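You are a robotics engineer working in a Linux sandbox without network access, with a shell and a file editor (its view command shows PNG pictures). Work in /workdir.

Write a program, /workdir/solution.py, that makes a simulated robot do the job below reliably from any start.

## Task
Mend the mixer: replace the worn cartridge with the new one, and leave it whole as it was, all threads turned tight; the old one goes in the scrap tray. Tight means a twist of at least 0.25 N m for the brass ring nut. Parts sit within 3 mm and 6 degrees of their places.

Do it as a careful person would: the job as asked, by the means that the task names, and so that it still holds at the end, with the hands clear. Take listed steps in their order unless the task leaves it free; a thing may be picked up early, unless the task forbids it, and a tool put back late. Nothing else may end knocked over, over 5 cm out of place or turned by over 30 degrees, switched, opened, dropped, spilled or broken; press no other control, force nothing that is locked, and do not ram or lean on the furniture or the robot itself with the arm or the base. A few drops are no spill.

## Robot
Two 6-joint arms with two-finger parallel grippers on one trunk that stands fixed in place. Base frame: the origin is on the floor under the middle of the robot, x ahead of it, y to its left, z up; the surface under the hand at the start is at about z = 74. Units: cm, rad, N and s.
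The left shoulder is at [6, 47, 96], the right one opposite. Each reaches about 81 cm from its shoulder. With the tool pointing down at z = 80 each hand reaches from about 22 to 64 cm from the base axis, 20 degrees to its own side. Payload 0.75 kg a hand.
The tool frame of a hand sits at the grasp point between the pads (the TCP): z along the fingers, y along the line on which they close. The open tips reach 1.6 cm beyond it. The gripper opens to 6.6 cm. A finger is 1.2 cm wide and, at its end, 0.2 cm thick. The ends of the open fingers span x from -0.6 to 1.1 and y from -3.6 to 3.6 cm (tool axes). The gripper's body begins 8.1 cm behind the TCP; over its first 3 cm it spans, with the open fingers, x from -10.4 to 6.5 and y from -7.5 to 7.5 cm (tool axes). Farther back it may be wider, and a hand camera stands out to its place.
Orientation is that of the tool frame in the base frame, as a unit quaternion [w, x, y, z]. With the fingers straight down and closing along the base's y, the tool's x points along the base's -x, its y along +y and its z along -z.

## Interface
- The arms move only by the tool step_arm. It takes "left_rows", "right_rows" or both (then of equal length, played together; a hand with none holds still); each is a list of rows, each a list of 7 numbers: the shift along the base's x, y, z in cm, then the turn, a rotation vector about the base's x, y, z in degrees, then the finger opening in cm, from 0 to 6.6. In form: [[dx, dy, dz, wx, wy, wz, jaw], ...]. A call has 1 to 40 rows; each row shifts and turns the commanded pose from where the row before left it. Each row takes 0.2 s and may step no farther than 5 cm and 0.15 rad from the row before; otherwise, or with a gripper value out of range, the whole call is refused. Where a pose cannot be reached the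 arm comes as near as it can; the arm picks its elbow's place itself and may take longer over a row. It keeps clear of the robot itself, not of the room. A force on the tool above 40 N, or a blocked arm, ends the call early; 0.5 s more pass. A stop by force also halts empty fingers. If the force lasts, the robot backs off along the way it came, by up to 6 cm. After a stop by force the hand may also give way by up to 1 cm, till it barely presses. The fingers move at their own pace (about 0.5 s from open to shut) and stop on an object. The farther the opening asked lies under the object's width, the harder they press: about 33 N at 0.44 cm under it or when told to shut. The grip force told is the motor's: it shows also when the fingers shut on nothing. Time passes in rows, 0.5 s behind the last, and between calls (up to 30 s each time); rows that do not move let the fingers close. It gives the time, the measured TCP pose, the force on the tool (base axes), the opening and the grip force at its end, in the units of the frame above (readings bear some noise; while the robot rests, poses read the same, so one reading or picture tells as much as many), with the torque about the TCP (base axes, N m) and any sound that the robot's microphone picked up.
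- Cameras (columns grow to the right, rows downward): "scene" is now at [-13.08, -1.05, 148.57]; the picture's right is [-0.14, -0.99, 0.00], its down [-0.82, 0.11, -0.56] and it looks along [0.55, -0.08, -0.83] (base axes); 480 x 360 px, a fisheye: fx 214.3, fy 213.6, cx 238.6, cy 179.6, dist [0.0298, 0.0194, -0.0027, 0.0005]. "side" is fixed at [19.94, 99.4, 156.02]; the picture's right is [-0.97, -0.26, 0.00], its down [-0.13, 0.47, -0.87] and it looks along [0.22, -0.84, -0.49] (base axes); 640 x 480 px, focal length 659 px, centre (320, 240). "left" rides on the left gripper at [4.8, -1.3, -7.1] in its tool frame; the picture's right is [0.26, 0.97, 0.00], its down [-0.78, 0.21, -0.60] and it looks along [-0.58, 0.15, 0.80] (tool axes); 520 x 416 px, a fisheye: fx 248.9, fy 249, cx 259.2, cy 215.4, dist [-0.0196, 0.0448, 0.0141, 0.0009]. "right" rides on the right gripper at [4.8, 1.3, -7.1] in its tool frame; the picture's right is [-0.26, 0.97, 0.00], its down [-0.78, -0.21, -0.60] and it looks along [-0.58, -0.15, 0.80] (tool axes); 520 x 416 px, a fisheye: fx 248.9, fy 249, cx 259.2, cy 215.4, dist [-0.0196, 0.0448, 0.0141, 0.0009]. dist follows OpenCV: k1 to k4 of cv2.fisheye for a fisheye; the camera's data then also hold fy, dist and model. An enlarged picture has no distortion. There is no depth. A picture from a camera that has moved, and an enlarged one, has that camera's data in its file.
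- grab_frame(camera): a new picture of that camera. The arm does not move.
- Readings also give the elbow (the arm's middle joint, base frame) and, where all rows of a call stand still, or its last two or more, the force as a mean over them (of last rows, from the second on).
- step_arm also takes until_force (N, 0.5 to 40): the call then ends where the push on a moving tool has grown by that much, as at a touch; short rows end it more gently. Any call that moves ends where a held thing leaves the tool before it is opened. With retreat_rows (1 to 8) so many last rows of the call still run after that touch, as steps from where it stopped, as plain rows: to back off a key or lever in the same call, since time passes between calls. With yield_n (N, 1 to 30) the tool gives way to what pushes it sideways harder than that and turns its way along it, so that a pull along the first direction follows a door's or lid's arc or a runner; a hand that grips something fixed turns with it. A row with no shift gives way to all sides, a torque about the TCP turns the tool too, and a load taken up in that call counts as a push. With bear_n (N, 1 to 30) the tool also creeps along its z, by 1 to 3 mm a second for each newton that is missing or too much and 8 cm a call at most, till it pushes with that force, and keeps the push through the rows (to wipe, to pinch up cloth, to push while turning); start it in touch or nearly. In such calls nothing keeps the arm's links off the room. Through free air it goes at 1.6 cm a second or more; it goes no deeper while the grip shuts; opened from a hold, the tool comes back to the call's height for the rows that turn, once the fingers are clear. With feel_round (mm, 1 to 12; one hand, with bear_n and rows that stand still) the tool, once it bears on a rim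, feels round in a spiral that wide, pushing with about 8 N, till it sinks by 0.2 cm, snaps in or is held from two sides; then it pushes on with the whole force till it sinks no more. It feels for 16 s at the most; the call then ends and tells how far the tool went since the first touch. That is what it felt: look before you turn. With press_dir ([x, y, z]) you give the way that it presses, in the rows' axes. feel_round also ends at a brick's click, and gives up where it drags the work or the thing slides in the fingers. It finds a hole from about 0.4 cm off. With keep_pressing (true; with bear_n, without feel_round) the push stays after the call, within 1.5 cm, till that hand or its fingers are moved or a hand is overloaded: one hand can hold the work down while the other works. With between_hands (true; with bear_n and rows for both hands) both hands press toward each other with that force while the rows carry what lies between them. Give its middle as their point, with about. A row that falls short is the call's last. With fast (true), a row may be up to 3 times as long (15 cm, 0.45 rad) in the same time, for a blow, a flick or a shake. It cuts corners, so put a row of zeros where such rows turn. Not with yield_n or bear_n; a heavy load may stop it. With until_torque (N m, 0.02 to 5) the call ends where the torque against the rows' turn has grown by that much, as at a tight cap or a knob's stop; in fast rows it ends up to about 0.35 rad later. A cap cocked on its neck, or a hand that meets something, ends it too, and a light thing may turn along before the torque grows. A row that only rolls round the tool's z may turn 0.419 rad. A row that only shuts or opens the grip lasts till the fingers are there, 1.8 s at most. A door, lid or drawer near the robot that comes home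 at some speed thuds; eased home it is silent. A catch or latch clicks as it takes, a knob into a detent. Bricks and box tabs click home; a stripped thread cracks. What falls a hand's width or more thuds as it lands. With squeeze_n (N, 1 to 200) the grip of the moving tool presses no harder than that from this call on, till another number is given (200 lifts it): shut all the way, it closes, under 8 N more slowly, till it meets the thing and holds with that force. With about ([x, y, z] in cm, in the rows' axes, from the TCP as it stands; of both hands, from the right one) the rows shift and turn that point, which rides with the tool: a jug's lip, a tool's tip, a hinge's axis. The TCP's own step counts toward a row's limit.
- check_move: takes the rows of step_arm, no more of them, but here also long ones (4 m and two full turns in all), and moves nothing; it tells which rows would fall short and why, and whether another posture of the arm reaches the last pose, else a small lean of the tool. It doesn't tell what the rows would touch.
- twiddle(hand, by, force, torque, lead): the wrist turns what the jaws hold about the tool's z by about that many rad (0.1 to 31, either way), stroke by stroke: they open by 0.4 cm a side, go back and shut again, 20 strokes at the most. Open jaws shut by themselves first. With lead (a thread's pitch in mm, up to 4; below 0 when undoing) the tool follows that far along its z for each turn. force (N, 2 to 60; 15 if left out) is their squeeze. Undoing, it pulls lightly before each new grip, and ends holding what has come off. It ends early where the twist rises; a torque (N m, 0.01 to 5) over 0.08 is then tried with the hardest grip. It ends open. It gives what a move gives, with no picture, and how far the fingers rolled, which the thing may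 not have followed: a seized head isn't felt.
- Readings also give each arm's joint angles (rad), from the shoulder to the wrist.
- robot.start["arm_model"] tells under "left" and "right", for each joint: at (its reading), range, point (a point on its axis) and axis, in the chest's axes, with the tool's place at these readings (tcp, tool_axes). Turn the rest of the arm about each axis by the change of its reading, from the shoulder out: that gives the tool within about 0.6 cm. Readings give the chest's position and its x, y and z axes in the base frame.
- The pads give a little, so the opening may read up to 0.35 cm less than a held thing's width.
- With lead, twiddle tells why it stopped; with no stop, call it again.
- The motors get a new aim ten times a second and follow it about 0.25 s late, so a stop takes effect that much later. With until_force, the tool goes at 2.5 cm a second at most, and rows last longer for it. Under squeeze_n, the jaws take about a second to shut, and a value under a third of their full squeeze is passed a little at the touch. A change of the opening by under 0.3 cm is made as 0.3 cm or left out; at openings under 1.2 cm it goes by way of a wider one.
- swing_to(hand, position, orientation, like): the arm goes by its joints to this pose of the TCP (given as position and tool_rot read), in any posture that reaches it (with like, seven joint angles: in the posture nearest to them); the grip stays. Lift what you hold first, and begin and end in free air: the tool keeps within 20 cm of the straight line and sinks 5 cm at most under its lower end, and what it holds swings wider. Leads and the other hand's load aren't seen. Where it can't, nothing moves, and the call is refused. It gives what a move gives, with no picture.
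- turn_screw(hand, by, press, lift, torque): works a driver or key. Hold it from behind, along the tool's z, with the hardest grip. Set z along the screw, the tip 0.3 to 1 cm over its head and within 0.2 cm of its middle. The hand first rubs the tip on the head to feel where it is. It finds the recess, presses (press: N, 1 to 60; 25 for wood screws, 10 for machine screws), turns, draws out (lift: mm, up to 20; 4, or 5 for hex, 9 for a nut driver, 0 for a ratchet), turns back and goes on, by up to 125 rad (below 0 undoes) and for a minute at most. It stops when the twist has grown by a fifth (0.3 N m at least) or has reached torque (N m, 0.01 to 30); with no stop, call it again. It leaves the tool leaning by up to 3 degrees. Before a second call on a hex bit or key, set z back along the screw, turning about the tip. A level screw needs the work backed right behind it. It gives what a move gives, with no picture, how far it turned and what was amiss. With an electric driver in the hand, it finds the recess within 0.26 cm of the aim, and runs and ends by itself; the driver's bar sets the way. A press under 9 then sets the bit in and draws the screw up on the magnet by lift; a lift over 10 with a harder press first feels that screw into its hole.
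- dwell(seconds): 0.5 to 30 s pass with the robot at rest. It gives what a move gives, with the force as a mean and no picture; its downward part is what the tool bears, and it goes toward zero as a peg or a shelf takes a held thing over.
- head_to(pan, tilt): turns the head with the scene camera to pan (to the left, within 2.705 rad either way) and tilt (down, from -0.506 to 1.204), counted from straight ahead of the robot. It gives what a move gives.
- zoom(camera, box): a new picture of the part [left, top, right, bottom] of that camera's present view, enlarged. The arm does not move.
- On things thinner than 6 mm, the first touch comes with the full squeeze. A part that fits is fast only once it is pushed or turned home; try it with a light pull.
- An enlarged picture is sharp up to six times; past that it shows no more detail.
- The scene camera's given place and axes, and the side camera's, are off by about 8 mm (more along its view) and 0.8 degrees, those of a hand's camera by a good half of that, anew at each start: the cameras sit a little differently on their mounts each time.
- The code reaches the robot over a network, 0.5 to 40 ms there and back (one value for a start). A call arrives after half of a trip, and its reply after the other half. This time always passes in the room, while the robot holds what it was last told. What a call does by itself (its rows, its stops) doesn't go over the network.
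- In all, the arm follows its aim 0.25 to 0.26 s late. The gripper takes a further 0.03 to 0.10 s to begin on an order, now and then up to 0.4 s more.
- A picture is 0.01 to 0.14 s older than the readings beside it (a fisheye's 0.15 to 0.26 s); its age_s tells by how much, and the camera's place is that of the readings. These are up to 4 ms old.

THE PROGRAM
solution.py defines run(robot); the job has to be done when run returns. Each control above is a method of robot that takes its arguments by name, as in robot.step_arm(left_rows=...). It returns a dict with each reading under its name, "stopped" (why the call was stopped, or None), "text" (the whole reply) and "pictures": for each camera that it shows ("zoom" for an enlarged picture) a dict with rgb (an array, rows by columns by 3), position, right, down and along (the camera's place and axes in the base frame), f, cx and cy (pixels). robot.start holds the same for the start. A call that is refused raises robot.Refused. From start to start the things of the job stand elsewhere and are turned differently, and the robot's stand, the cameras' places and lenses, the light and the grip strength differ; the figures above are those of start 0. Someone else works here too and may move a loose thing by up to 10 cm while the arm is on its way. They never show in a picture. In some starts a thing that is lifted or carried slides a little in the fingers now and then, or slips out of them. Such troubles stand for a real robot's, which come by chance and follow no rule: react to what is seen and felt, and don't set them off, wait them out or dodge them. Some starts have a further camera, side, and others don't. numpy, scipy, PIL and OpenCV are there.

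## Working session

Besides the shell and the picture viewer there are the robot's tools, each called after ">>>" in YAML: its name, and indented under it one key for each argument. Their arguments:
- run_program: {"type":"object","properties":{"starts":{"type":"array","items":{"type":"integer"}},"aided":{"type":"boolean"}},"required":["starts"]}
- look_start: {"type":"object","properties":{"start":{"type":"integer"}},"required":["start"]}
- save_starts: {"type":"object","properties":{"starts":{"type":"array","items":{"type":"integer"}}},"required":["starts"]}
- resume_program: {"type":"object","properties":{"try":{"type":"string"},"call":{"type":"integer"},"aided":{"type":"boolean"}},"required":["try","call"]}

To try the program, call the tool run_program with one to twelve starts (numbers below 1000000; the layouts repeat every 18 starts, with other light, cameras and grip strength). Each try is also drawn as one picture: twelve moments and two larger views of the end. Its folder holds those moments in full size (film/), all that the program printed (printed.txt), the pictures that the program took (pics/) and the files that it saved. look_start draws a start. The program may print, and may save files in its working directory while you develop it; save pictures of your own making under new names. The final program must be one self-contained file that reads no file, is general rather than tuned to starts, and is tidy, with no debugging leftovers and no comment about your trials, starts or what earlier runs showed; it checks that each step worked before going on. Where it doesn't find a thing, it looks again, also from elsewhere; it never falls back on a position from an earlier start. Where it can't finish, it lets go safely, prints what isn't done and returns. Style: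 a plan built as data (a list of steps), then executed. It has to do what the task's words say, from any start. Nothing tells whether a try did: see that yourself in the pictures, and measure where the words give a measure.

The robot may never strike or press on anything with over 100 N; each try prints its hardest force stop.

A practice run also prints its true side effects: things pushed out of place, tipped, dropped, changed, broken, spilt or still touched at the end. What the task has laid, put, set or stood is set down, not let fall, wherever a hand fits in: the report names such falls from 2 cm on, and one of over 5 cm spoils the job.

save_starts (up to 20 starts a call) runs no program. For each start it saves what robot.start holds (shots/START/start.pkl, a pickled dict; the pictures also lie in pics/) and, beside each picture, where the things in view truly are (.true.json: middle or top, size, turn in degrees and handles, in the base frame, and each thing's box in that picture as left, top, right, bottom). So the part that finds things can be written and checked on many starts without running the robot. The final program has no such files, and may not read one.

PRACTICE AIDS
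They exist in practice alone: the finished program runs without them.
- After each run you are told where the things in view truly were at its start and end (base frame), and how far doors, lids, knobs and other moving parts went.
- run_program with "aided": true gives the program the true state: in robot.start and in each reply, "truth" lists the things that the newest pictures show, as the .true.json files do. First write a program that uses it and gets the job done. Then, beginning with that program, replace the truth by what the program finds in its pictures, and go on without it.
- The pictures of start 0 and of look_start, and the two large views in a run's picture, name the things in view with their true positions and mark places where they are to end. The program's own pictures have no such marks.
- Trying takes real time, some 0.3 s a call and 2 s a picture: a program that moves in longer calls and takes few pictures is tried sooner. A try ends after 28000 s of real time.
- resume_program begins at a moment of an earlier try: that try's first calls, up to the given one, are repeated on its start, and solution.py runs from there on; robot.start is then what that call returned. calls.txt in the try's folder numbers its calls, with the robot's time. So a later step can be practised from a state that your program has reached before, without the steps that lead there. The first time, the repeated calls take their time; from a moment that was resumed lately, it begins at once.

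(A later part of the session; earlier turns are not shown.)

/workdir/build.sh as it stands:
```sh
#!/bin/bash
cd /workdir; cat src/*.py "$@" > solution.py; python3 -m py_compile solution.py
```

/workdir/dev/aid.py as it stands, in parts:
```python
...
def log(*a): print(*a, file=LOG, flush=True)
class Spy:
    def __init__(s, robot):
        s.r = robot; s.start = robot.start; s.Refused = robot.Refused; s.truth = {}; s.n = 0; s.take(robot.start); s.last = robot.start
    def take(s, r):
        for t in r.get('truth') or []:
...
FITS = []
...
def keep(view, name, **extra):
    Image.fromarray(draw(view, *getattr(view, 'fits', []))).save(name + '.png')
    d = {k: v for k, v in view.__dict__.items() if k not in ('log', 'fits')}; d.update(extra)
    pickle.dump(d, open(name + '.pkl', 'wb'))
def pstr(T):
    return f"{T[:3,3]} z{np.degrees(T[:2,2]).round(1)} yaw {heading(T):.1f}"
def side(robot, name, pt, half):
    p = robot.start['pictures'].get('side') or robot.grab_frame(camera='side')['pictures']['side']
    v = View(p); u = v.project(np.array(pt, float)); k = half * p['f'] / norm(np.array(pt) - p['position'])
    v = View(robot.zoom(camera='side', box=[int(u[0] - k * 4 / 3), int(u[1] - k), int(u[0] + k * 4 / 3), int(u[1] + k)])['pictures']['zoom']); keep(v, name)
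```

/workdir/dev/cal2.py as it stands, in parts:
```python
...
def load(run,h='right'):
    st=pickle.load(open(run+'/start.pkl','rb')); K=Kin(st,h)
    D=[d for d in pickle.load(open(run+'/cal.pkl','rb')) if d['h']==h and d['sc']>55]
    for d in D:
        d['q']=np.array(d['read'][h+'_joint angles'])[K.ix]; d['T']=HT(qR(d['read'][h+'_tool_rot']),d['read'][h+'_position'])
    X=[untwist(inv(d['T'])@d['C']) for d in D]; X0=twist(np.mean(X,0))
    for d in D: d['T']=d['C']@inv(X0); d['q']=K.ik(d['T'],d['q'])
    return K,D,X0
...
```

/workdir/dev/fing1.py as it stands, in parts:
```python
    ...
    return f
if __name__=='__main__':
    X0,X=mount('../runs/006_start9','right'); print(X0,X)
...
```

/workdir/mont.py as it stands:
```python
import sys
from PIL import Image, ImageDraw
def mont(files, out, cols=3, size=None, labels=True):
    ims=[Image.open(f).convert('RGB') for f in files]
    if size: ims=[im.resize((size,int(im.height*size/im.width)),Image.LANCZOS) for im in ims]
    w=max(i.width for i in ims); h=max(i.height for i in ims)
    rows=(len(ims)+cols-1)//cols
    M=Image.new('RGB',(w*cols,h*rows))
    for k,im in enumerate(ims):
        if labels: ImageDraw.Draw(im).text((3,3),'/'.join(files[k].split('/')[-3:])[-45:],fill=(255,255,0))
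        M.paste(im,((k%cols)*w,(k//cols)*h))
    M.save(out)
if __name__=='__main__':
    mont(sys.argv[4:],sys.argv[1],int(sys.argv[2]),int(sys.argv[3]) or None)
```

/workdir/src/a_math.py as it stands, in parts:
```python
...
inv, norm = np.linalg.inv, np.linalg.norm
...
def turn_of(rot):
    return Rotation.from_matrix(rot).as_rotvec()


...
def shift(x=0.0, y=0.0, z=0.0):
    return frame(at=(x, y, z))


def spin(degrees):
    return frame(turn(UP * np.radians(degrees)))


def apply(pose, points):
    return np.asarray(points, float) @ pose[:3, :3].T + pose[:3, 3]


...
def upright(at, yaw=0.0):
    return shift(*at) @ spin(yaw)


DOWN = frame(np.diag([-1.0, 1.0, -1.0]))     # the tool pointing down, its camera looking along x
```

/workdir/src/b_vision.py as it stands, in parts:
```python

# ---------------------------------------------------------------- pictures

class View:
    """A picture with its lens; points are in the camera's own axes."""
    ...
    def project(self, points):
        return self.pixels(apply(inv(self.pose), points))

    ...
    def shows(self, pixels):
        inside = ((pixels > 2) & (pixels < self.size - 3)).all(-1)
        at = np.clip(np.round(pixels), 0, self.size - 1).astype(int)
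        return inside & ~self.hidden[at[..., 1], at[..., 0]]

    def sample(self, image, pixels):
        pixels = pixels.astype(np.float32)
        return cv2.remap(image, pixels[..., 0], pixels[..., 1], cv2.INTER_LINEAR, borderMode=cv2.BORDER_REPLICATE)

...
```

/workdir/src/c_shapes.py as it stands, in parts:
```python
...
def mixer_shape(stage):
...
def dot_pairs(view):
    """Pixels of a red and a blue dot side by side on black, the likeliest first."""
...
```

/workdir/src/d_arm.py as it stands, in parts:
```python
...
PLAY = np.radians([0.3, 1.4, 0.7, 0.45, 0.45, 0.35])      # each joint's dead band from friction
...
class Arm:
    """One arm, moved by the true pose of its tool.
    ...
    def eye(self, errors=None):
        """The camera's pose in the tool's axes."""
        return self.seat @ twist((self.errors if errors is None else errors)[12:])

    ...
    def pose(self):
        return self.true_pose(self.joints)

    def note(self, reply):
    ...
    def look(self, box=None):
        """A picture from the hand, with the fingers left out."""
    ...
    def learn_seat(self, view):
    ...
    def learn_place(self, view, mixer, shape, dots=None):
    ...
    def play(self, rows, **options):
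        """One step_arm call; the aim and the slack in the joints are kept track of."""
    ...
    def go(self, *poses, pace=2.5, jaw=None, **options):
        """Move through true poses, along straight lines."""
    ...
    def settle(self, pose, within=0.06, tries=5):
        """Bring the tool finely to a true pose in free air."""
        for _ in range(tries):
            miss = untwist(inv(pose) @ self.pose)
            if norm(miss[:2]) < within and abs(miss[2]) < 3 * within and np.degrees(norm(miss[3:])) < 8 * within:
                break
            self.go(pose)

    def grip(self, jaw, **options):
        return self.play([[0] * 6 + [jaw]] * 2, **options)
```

View /tmp/m.png

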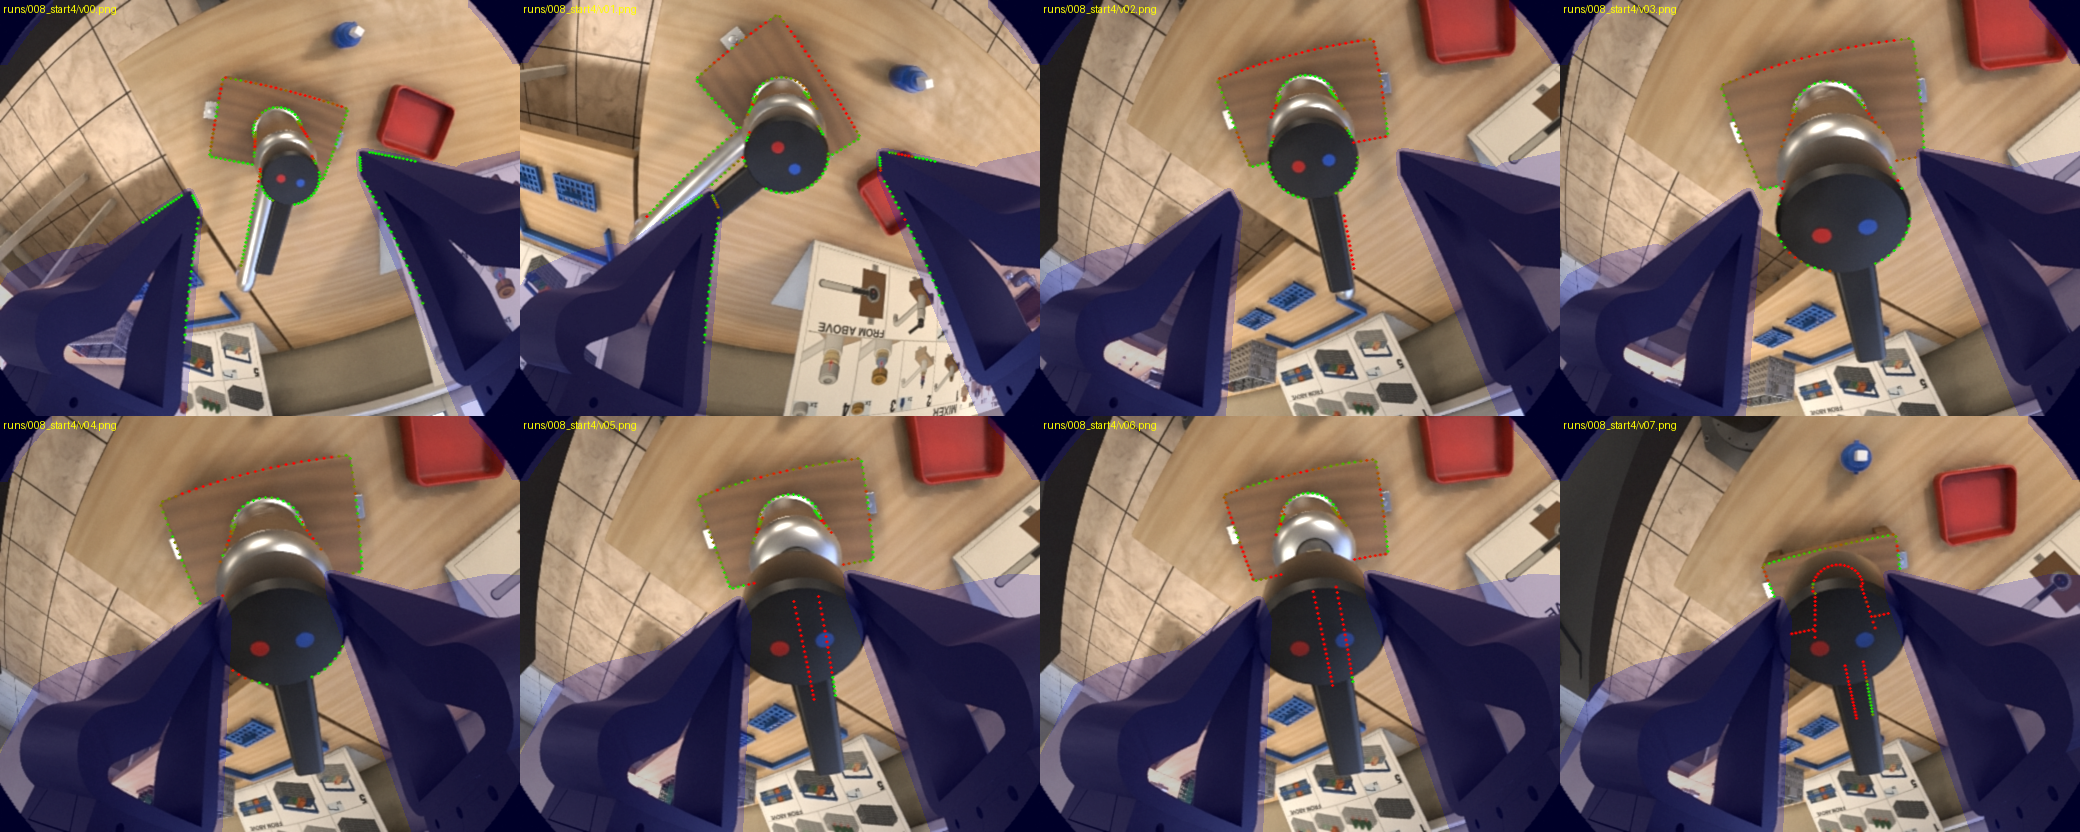

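View /tmp/m2.png

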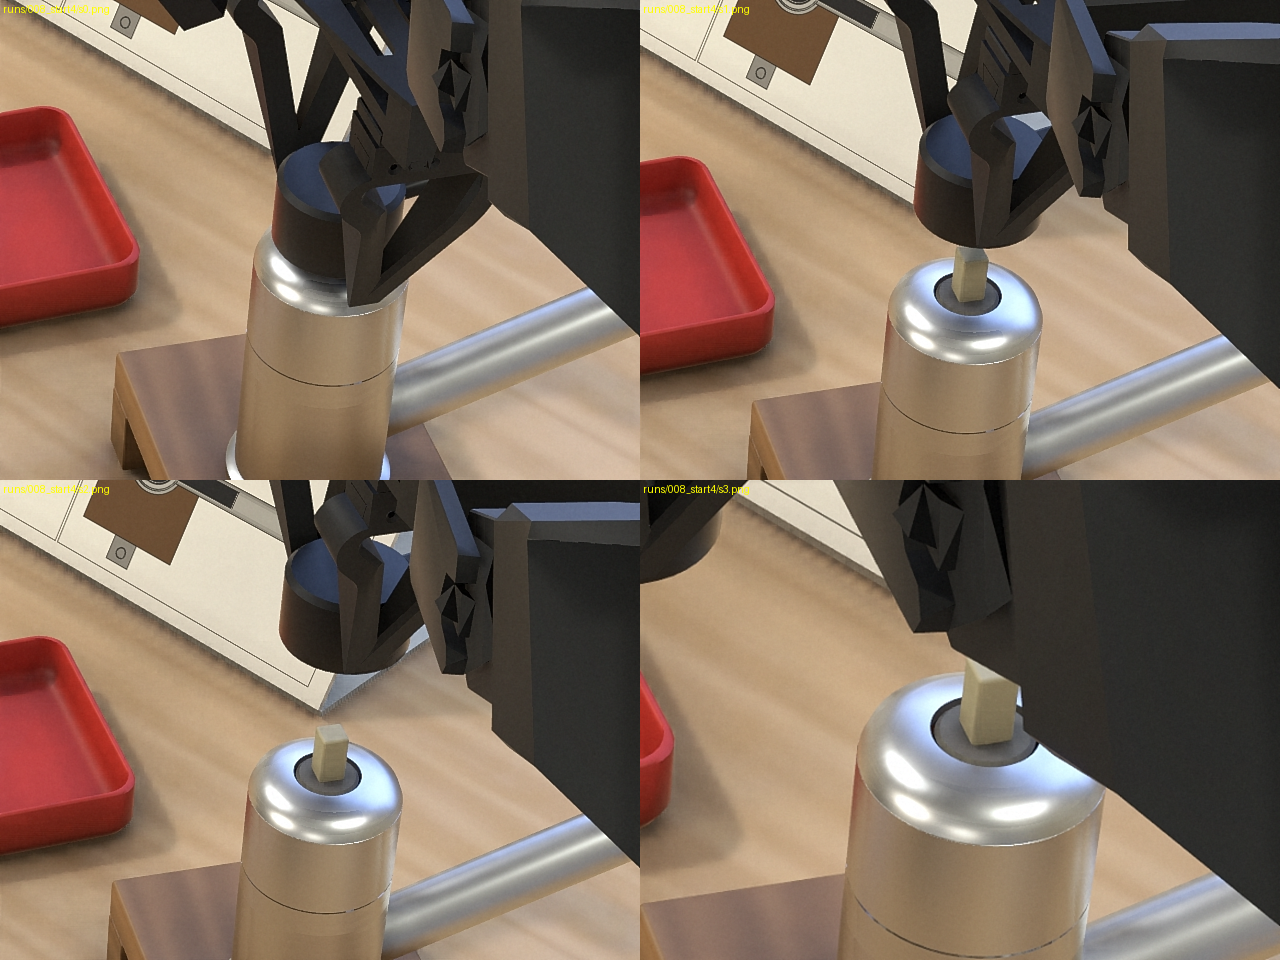

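```bash
cd /workdir; cat > dev/ortho.py <<'E'
import sys,pickle,json
exec(open('/workdir/src/a_math.py').read()); exec(open('/workdir/src/b_vision.py').read())
from PIL import Image
def ortho(v,z=74,s=5):
    X,Y=np.meshgrid(np.arange(80,10,-1/s),np.arange(45,-45,-1/s),indexing='ij')
    u=v.project(np.stack([X,Y,0*X+z],-1)); im=v.sample(v.rgb,u); im[~v.shows(u)]=0
    for x in range(20,80,10): im[int((80-x)*s),::4]=255
    for y in range(-40,45,10): im[::4,int((45-y)*s)]=255 if y else (255,255,0)
    return im
if __name__=='__main__':
    ims=[]
    for k in range(18):
        st=pickle.load(open(f'shots/{k}/start.pkl','rb')); im=ortho(View(st['pictures']['scene']),s=4).copy()
        cv2.putText(im,str(k),(5,20),0,.7,(255,255,0),2); ims.append(im)
    Image.fromarray(np.vstack([np.hstack(ims[i:i+5]+[0*ims[0]]*(5-len(ims[i:i+5]))) for i in range(0,18,5)])).save('/tmp/m.png')
E
python3 dev/ortho.py
```

```text
(no output)
```

View /tmp/m.png

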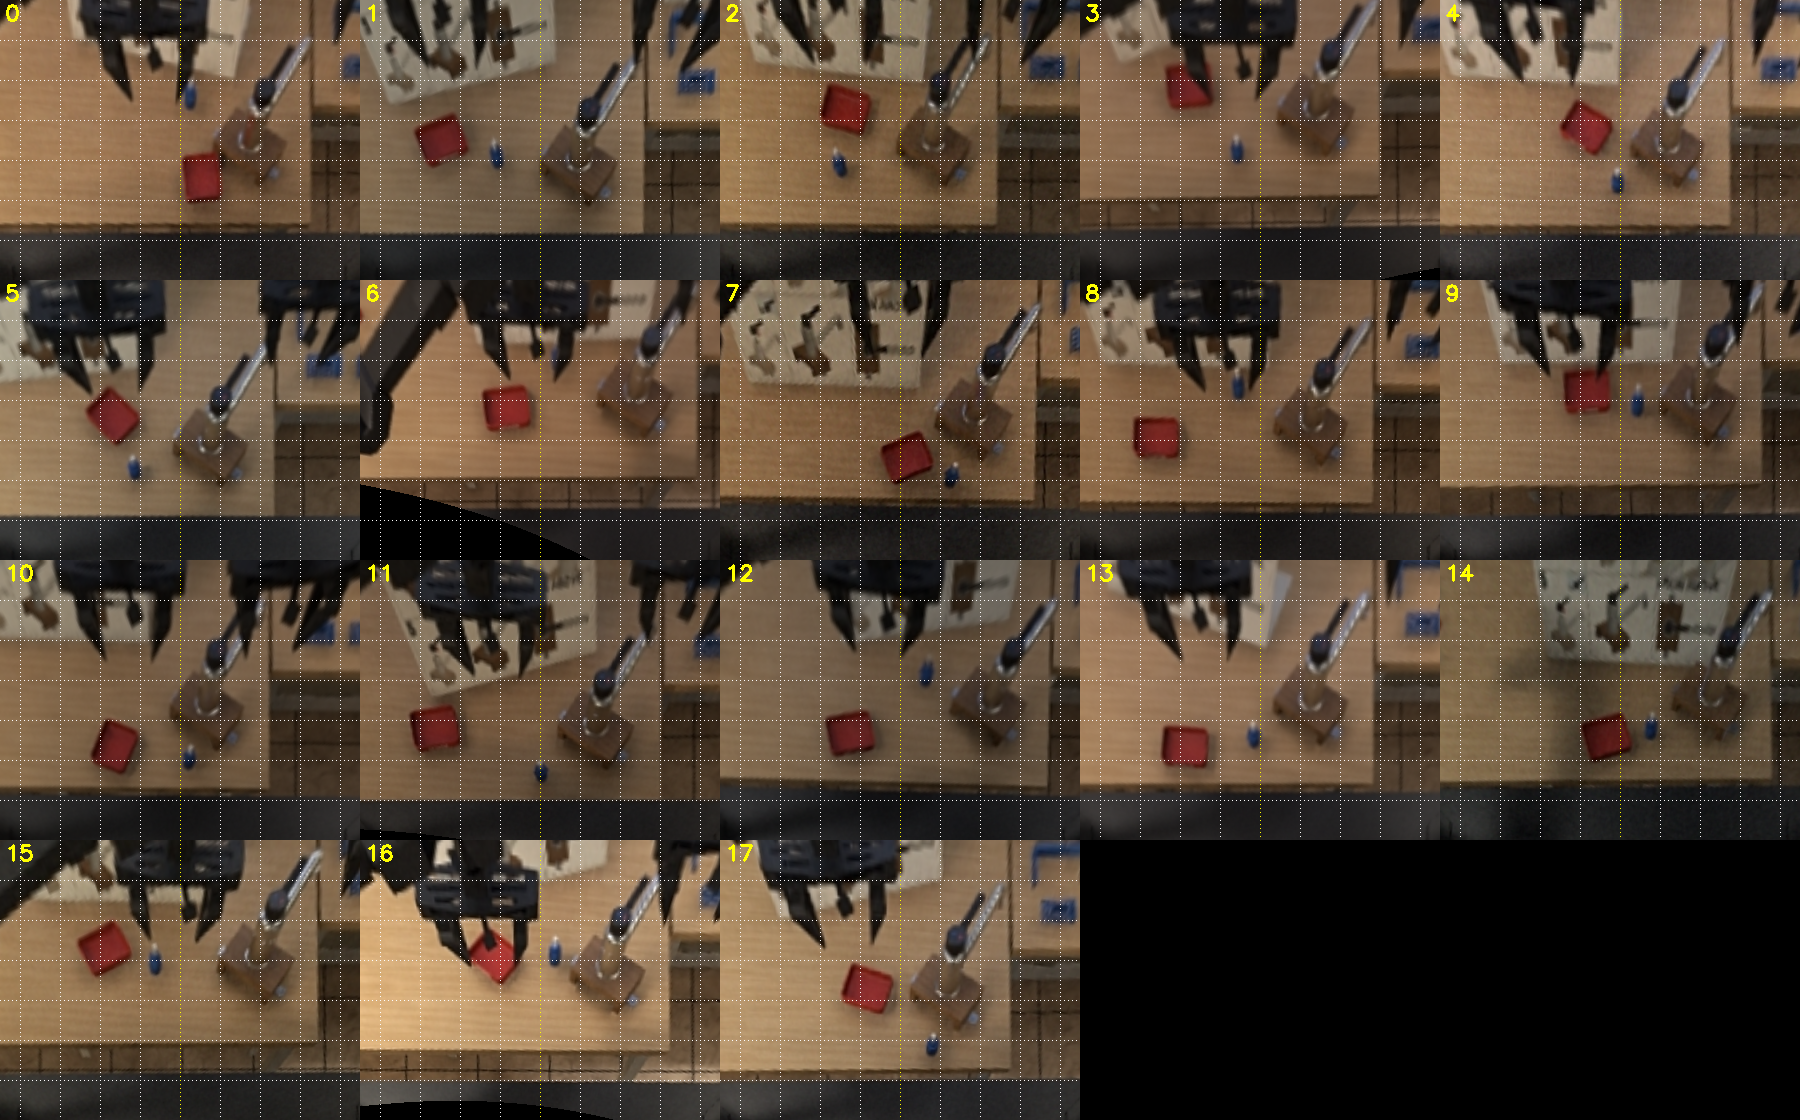

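```bash
cd /workdir; cat >> dev/aid.py <<'E'
def checkpoint(robot, **things):
    out = {}
    for k, v in things.items():
        out[k] = ('ARM', {a: b for a, b in v.__dict__.items() if a not in ('robot', 'reply')}) if isinstance(v, Arm) else v
    out['_truth'] = robot.truth; out['_n'] = robot.n; out['_side'] = robot.sidepic
    pickle.dump(out, open(f'ck{robot.n}.pkl', 'wb')); log('CHECKPOINT', robot.n)
def restore(robot, path):
    d = pickle.load(open(path, 'rb')); robot.truth = d.pop('_truth'); robot.n = d.pop('_n'); robot.sidepic = d.pop('_side')
    for k, v in d.items():
        if isinstance(v, tuple) and v[0] == 'ARM':
            a = Arm.__new__(Arm); a.__dict__.update(v[1]); a.robot = robot; d[k] = a
    return d
E
python3 - <<'E'
s=open('/workdir/dev/aid.py').read()
s=s.replace("s.last = robot.start\n","s.last = robot.start; s.sidepic = robot.start.get('pictures', {}).get('side')\n")
s=s.replace("p = robot.start['pictures'].get('side') or robot.grab_frame(camera='side')['pictures']['side']","p = robot.sidepic")
open('/workdir/dev/aid.py','w').write(s)
E
cat > dev/x0.py <<'E'
class X:
    def __init__(s, robot, path=None):
        s.robot = robot = Spy(robot); s.k = 0
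        if path: d = restore(robot, path); s.A, s.M = d['A'], d['M']
        else:
            m = robot.truth['dome cover']['centre']; s.M = upright((m[0], m[1], 74), -35); s.A = Arm(robot, 'right'); s.A.anchor = s.M
    def ck(s): checkpoint(s.robot, A=s.A, M=s.M)
    def see(s, stage=None, dots=False, box=None, seat=False):
        A, M = s.A, s.M; v = A.look(box)
        if dots or seat: A.learn_seat(v)
        p0 = A.pose
        ok = A.learn_place(v, M, mixer_shape(stage), dot_pairs(v)[0] if dots else None) if stage else None
        log('SEE', s.robot.n, stage, ok, f'{FITS[-1].score:.0f} {FITS[-1].share:.2f}' if stage else '', 'tool', pstr(inv(M) @ A.pose @ DOWN), 'corr', (A.pose - p0)[:3, 3], np.degrees(turn_of(A.pose[:3, :3] @ p0[:3, :3].T)))
        keep(v, f'v{s.robot.n:03d}', M=M, stage=stage, eye=A.eye(), tool=A.pose, truth=dict(s.robot.truth)); return v
    def zoom(s, pt, half=3.2):
        A = s.A; v = A.look(); u = v.project(np.array(pt, float)); k = max(half * 249 / norm(v.pose[:3, 3] - pt), 36)
        return s.see(box=[int(u[0] - k), int(u[1] - k), int(u[0] + k), int(u[1] + k)])
    def at(s, z, yaw=0, back=0): return s.M @ spin(yaw) @ shift(-back, 0, z) @ DOWN
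    def side(s, pt, half): side(s.robot, f's{s.robot.n + 1:03d}', pt, half)
    def sm(s, z, half=5): s.side(apply(s.M, (0, 0, z)), half)
    def tr(s, *n): s.robot.grab_frame(camera='side'); s.robot.tr(*n)
    def where(s): log('   AT', pstr(inv(s.M) @ s.A.pose @ DOWN))
    def tw(s, **kw):
        A = s.A; r = s.robot.twiddle(hand='right', **kw); A.note(r); A.aim, A.slack, A.jaw = A.read, PLAY / 2, min(A.gap, 6.6) if A.grip_force < 3 else 0; s.where(); return r
E
cat > dev/e5.py <<'E'
def run(robot):
    x = X(robot); A = x.A; at = x.at
    A.go(at(27, 30, 3)); x.see('lever', True)
    A.go(at(23, 70)); x.see('lever', True)
    A.go(at(22, 0)); x.see('lever')
    A.go(at(17.4), pace=1); A.settle(at(17.4)); x.see('lever')
    A.grip(0)
    A.go(at(22), pace=.4); x.tr('lever')
    P = lambda z: upright((28, -20, 74 + z), -35) @ DOWN
    A.go(P(22), P(4)); x.see(); x.tr('lever')
    A.go(P(0.8), pace=.3, until_force=6); x.where(); x.tr('lever')
    A.grip(5.5); x.tr('lever'); A.go(P(8), pace=1); A.grip(6.6); x.see(); x.zoom(np.array([28, -20, 76.]), 5); x.tr('lever')
    A.go(P(22), at(22, 40)); x.see('dome'); x.zoom(apply(x.M, (0, 0, 15)))
    A.go(at(19, 40)); x.see('dome'); x.zoom(apply(x.M, (0, 0, 15)))
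    A.go(at(13.8, 40), pace=1); A.settle(at(13.8, 40)); x.see('dome'); x.sm(14); x.ck()
    for i in range(3):
        x.tw(by=-3.14, lead=-1.5); x.tr('dome'); x.sm(14)
    x.see('dome'); x.ck()
E
./build.sh dev/aid.py dev/x0.py dev/e5.py
```

```text
(no output)
```

>>> run_program:
  starts: [4]
  aided: true

```text
start 4: the program ran to its end; ended at 106 s after 54 calls; force stops 0; side effects: none; picture: runs/009_start4/film.png
truly, at the start (base frame, cm): new cartridge middle [33.8, 0.0, 77.4], turned -139.0 degrees; dome cover middle [42.0, -12.0, 87.2], turned -125.0 degrees; mixer lever middle [44.6, -13.8, 91.4], turned -125.0 degrees; scrap tray top [48.1, 7.8, 74.4], turned -122.0 degrees; scrap tray middle [48.1, 7.8, 75.2], turned -122.0 degrees
truly, at the end (base frame, cm): new cartridge middle [33.8, 0.0, 77.4], turned -139.0 degrees; dome cover middle [42.0, -12.0, 87.2], turned -114.0 degrees; mixer lever middle [29.8, -21.4, 75.9], turned -125.0 degrees; worn cartridge middle [42.0, -12.0, 87.6], turned -125.0 degrees; scrap tray top [48.1, 7.8, 74.4], turned -122.0 degrees; scrap tray middle [48.1, 7.8, 75.2], turned -122.0 degrees; fork grid middle [63.5, -40.5, 75.3], turned 0.0 degrees; tap leaflet middle [70.8, 20.3, 87.3], turned -93.0 degrees
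```

```bash
cd /workdir; tail -n +16 runs/009_start4/log.txt; python3 mont.py /tmp/m.png 4 480 runs/009_start4/v0[2-9]*.png runs/009_start4/s0*.png
```

```text
      TRUE mixer lever [44.5, -13.9, 95.9] [4.2, 10.6, 3.8] yaw -125.0 tilt 1 [93.9, 97.8]
  #17 step r n18 d[-14.57  -7.2  -19.07] w[0.1 1.4 1.2]  t=23.3 p=[27.57, -18.97, 78.87] F=[1.5, 2.9, 3.5] Tz=-0.08 gap=4.09 gf=33.0  
SEE 18 None None  tool [ -6.92 -14.37   4.81] z[-0.3 -0.6] yaw -0.2 corr [0. 0. 0.] [0. 0. 0.]
      TRUE mixer lever [30.1, -21.0, 79.2] [4.2, 10.6, 3.8] yaw -125.0 tilt 1 [77.2, 81.1]
  #20 step r n14 d[-0.19 -0.25 -3.99] w[-0.2  0.7  0.2] {'until_force': 6} t=26.9 p=[27.26, -19.27, 75.59] F=[0.4, 0.2, -0.9] Tz=-0.08 gap=4.09 gf=33.1 stopped in row 14 (right hand): the force on the tool changed by as much as was asked; the commanded pose now lies on the row's line, as far along as the tool got stopped in row 14 (right hand): the force on the tool changed by as much as was asked; the commanded pose now lies on the row's line, as far along as the tool got
   AT [ -6.92 -14.77   1.51] z[-0.3 -0.1] yaw -0.1
      TRUE mixer lever [29.8, -21.4, 75.9] [4.2, 10.6, 3.8] yaw -125.0 tilt 0 [74.0, 77.9]
  #22 step r n2 d[0. 0. 0.] w[0. 0. 0.]  t=28.0 p=[27.21, -19.37, 75.61] F=[-1.1, -0.6, -1.0] Tz=0.1 gap=5.48 gf=0.1  
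      TRUE mixer lever [29.8, -21.4, 75.9] [4.2, 10.6, 3.8] yaw -125.0 tilt 0 [74.0, 77.8]
  #24 step r n9 d[0.45 0.35 6.95] w[ 0.4 -0.6 -0.4]  t=30.4 p=[27.31, -19.38, 81.77] F=[-0.2, 0.5, -8.7] Tz=-0.05 gap=5.48 gf=0.1  
  #25 step r n2 d[0. 0. 0.] w[0. 0. 0.]  t=31.5 p=[27.46, -19.3, 82.02] F=[2.3, 2.4, -3.9] Tz=-0.1 gap=6.58 gf=0.1  
SEE 26 None None  tool [ -6.88 -14.72   7.99] z[0.  0.7] yaw -0.2 corr [0. 0. 0.] [0. 0. 0.]
SEE 28 None None  tool [ -6.88 -14.72   7.99] z[0.  0.7] yaw -0.2 corr [0. 0. 0.] [0. 0. 0.]
      TRUE mixer lever [29.8, -21.4, 75.9] [4.2, 10.6, 3.8] yaw -125.0 tilt 0 [74.0, 77.8]
  #30 step r n15 d[14.67  7.08 13.42] w[-2.9  0.6 38.4]  t=35.7 p=[42.21, -11.98, 95.64] F=[-11.8, -11.4, -4.0] Tz=0.0 gap=6.58 gf=0.1  
SEE 31 dome True 90 0.58 tool [ 0.05 -0.2  21.75] z[0.7 0.9] yaw 39.1 corr [-0.18 -0.05  0.03] [ 0.04  0.45 -0.54]
SEE 33 None None  tool [ 0.05 -0.2  21.75] z[0.7 0.9] yaw 39.1 corr [0. 0. 0.] [0. 0. 0.]
  #34 step r n2 d[-0.02  0.07 -3.38] w[-0.3 -0.5  1.3]  t=37.5 p=[42.54, -11.79, 92.77] F=[1.1, 2.7, 5.5] Tz=-0.06 gap=6.58 gf=0.2  
SEE 35 dome True 79 0.60 tool [ 0.37  0.34 19.06] z[-0.4 -0.3] yaw 40.7 corr [0.21 0.04 0.19] [-0.01 -0.65  0.6 ]
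SEE 37 None None  tool [ 0.37  0.34 19.06] z[-0.4 -0.3] yaw 40.7 corr [0. 0. 0.] [0. 0. 0.]
  #38 step r n7 d[-0.78 -0.11 -5.72] w[-0.1  1.2 -0.4]  t=40.3 p=[41.76, -12.01, 87.04] F=[2.0, 2.0, 5.3] Tz=0.01 gap=6.58 gf=0.0  
  #39 step r n1 d[0.47 0.3  1.42] w[ 1.2 -1.5 -0.2]  t=41.0 p=[41.77, -11.98, 87.04] F=[2.2, 2.7, -3.8] Tz=0.0 gap=6.58 gf=0.0  
  #40 step r n1 d[0.23 0.01 0.5 ] w[ 0.5 -0.4 -0.3]  t=41.7 p=[41.97, -11.78, 87.25] F=[7.3, 6.4, -3.8] Tz=0.0 gap=6.58 gf=0.0  
  #41 step r n1 d[-0.23 -0.35  0.06] w[-0.5  0.3  0.3]  t=42.5 p=[41.99, -11.82, 87.51] F=[12.8, 13.2, -4.4] Tz=-0.02 gap=6.58 gf=0.0  
  #42 step r n1 d[-0.04 -0.08  0.02] w[-0.1  0.1  0.1]  t=43.2 p=[41.95, -11.9, 87.48] F=[12.0, 11.7, -3.2] Tz=0.02 gap=6.58 gf=0.0  
SEE 43 dome True 65 0.55 tool [ 0.02 -0.04 13.57] z[0.1 0.2] yaw 40.1 corr [-0.01 -0.05 -0.18] [ 0.01  0.19 -0.25]
CHECKPOINT 44
  #45 twid r n1 d[0 0 0] w[0 0 0] {'by': -3.14, 'lead': -1.5} t=58.7 p=[41.62, -12.75, 86.61] F=[0.3, 0.8, -1.0] Tz=0.09 gap=6.44 gf=0.0 it turns too hard, or the strokes slip, at about 1.55 N m fingers rolled: -0.593 | strokes: 2 | stopped: it turns too hard, or the strokes slip, at about 1.55 N m
   AT [ 0.27 -0.9  12.69] z[-0.2  1.3] yaw 99.2
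      TRUE dome cover [42.0, -12.0, 87.2] [5.2, 5.2, 4.0] yaw -114.0 tilt 0 [85.2, 89.2]
  #48 twid r n1 d[0 0 0] w[0 0 0] {'by': -3.14, 'lead': -1.5} t=91.1 p=[42.36, -12.74, 85.22] F=[-4.4, -4.0, -0.6] Tz=0.05 gap=6.61 gf=0.1 it turns too hard, or the strokes slip, at about 1.50 N m fingers rolled: -0.209 | strokes: 2 | stopped: it turns too hard, or the strokes slip, at about 1.50 N m
   AT [ 0.87 -0.45 11.28] z[-1.   1.9] yaw 147.8
      TRUE dome cover [42.0, -12.0, 87.2] [5.2, 5.2, 4.0] yaw -114.0 tilt 0 [85.2, 89.2]
  #51 twid r n1 d[0 0 0] w[0 0 0] {'by': -3.14, 'lead': -1.5} t=105.6 p=[42.74, -12.76, 85.21] F=[-0.3, 0.9, -0.6] Tz=0.05 gap=6.61 gf=0.1 it turns too hard, or the strokes slip, at about 1.49 N m fingers rolled: -0.175 | strokes: 2 | stopped: it turns too hard, or the strokes slip, at about 1.49 N m
   AT [ 1.19 -0.23 11.27] z[-1.3  1.4] yaw 158.4
      TRUE dome cover [42.0, -12.0, 87.2] [5.2, 5.2, 4.0] yaw -114.0 tilt 0 [85.2, 89.2]
SEE 54 dome True 57 0.57 tool [ 1.09 -0.27 11.24] z[-1.4  1.3] yaw 158.7 corr [-0.1   0.02 -0.03] [ 0.1  -0.17  0.35]
CHECKPOINT 54
```

View /tmp/m.png

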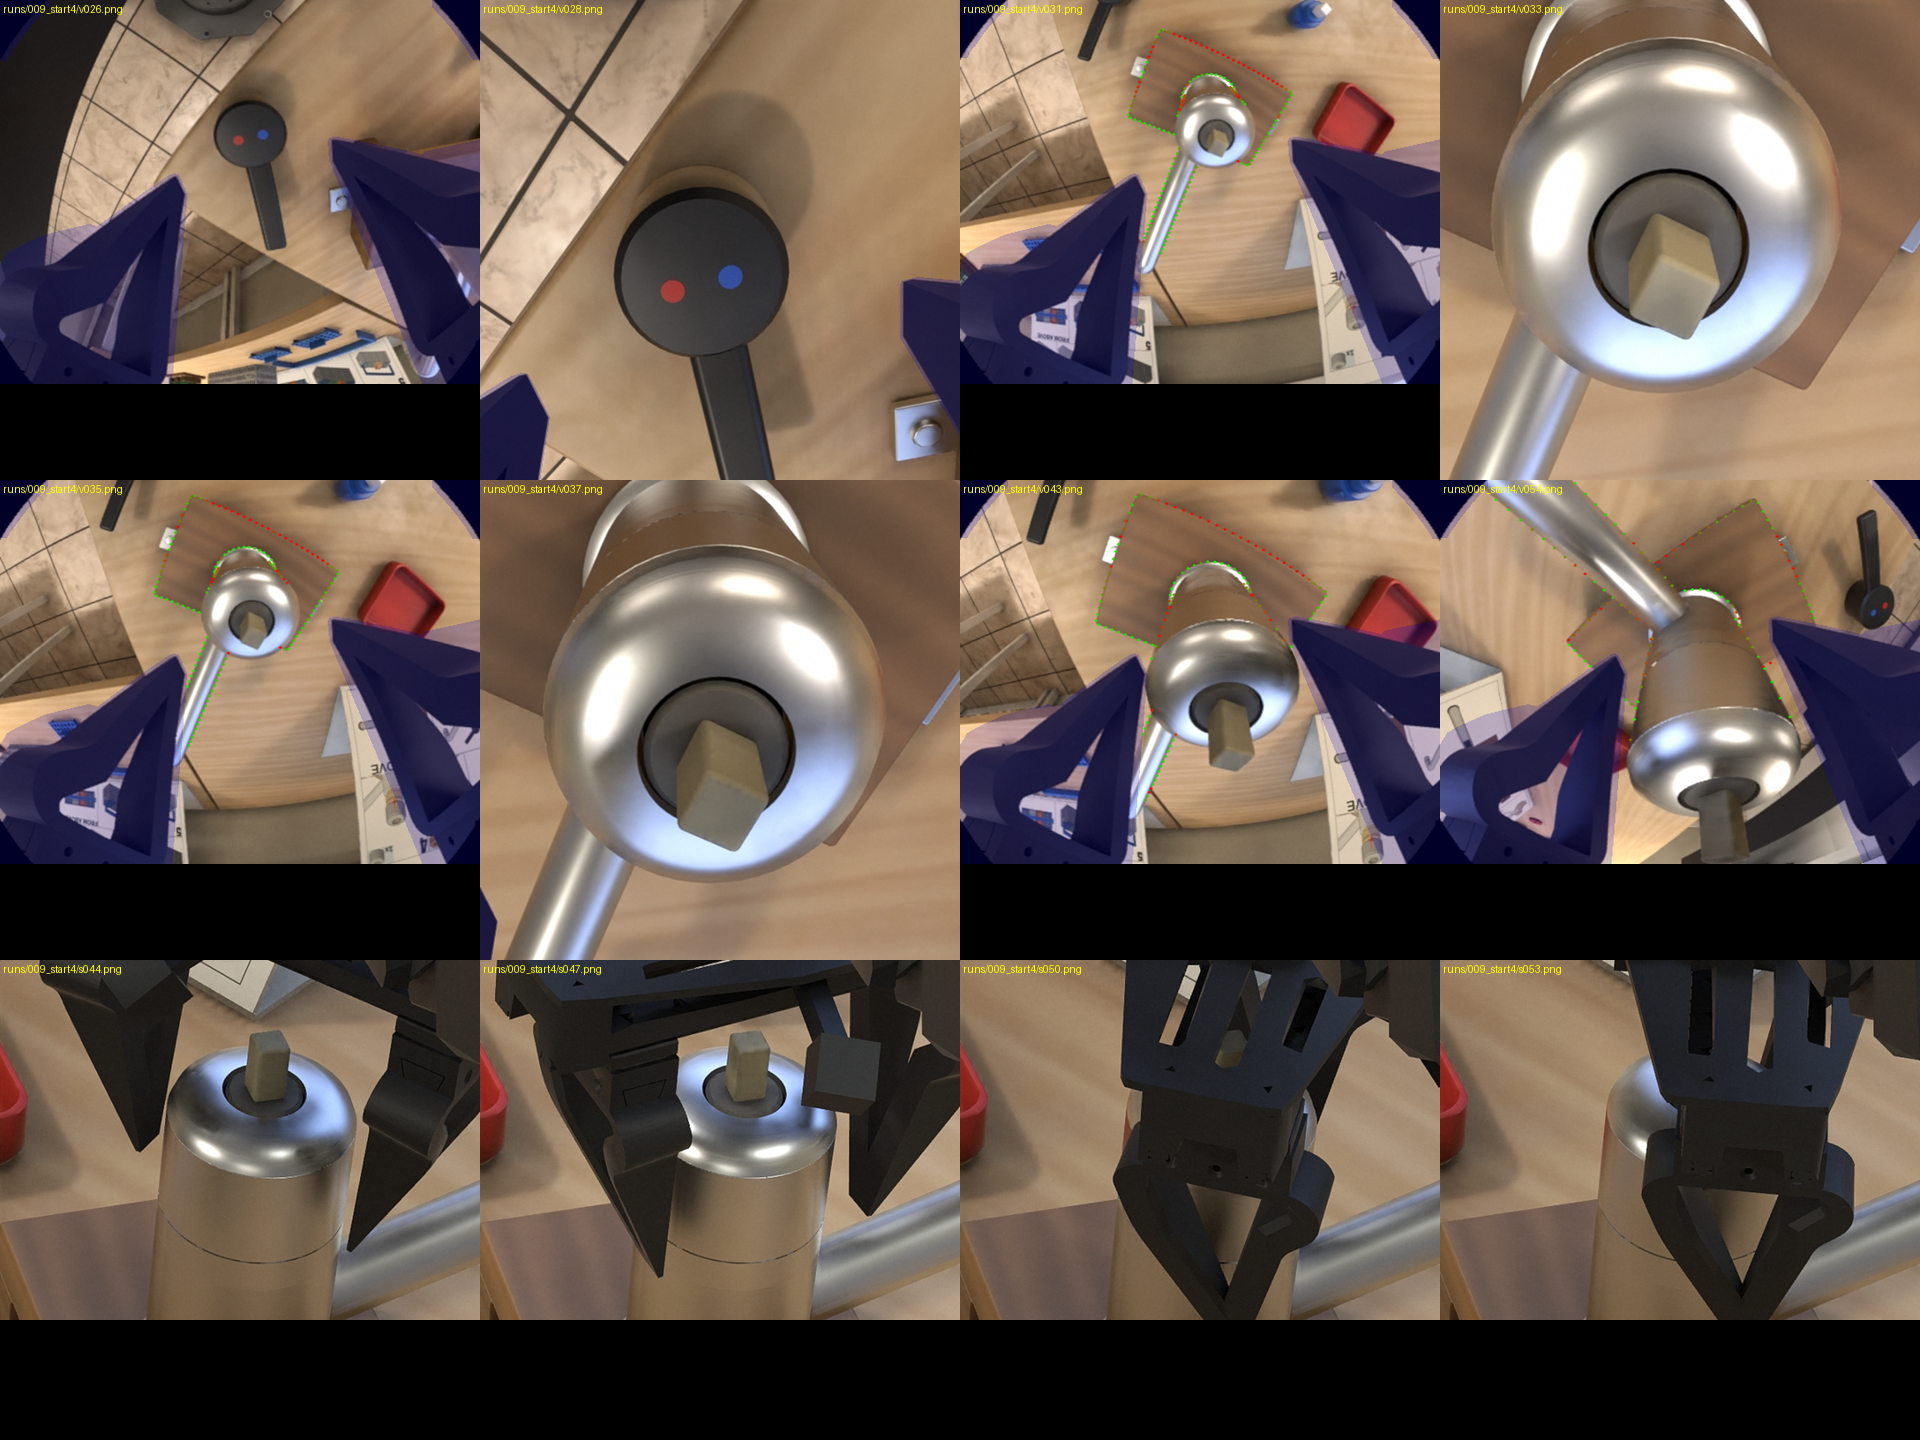

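```bash
cd /workdir; cat >> dev/x0.py <<'E'
    def roll(s, deg, step=20, dz=0, jaw=None, **o):
        A = s.A; n = int(np.ceil(abs(deg) / step)); ax = -A.aim[:3, 2]
        r = A.play([[*(ax * dz / n), *(ax * deg / n), A.jaw if jaw is None else jaw]] * n, **o); s.where(); return r
E
cat > dev/e6.py <<'E'
def run(robot):
    x = X(robot, '/workdir/runs/009_start4/ck44.pkl'); A = x.A; at = x.at
    x.roll(-90)
    for i in range(5):
        A.grip(0); x.where()
        for j in range(3):
            x.roll(60, dz=0.03); x.tr('dome')
        x.sm(14); x.see()
        x.ck()
        A.grip(6.6); x.roll(-180); x.tr('dome')
E
./build.sh dev/aid.py dev/x0.py dev/e6.py
```

```text
(no output)
```

>>> resume_program:
  try: "runs/009_start4"
  call: 44
  aided: true

```text
start 4: the program ran to its end; ended at 91 s after 61 calls; force stops 0; side effects: none; picture: runs/010_start4/film.png
truly, at the start (base frame, cm): new cartridge middle [33.8, 0.0, 77.4], turned -139.0 degrees; dome cover middle [42.0, -12.0, 87.2], turned -125.0 degrees; mixer lever middle [44.6, -13.8, 91.4], turned -125.0 degrees; scrap tray top [48.1, 7.8, 74.4], turned -122.0 degrees; scrap tray middle [48.1, 7.8, 75.2], turned -122.0 degrees
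truly, at the end (base frame, cm): new cartridge middle [33.8, 0.0, 77.4], turned -139.0 degrees; brass ring nut middle [42.0, -12.0, 87.5], turned 151.0 degrees; dome cover middle [42.0, -12.0, 87.3], turned 16.0 degrees; mixer lever middle [29.8, -21.4, 75.9], turned -125.0 degrees; worn cartridge middle [42.0, -12.0, 87.6], turned -124.0 degrees; scrap tray top [48.1, 7.8, 74.4], turned -122.0 degrees; scrap tray middle [48.1, 7.8, 75.2], turned -122.0 degrees; fork grid middle [63.5, -40.5, 75.3], turned 0.0 degrees; tap leaflet middle [70.8, 20.3, 87.3], turned -93.0 degrees
```

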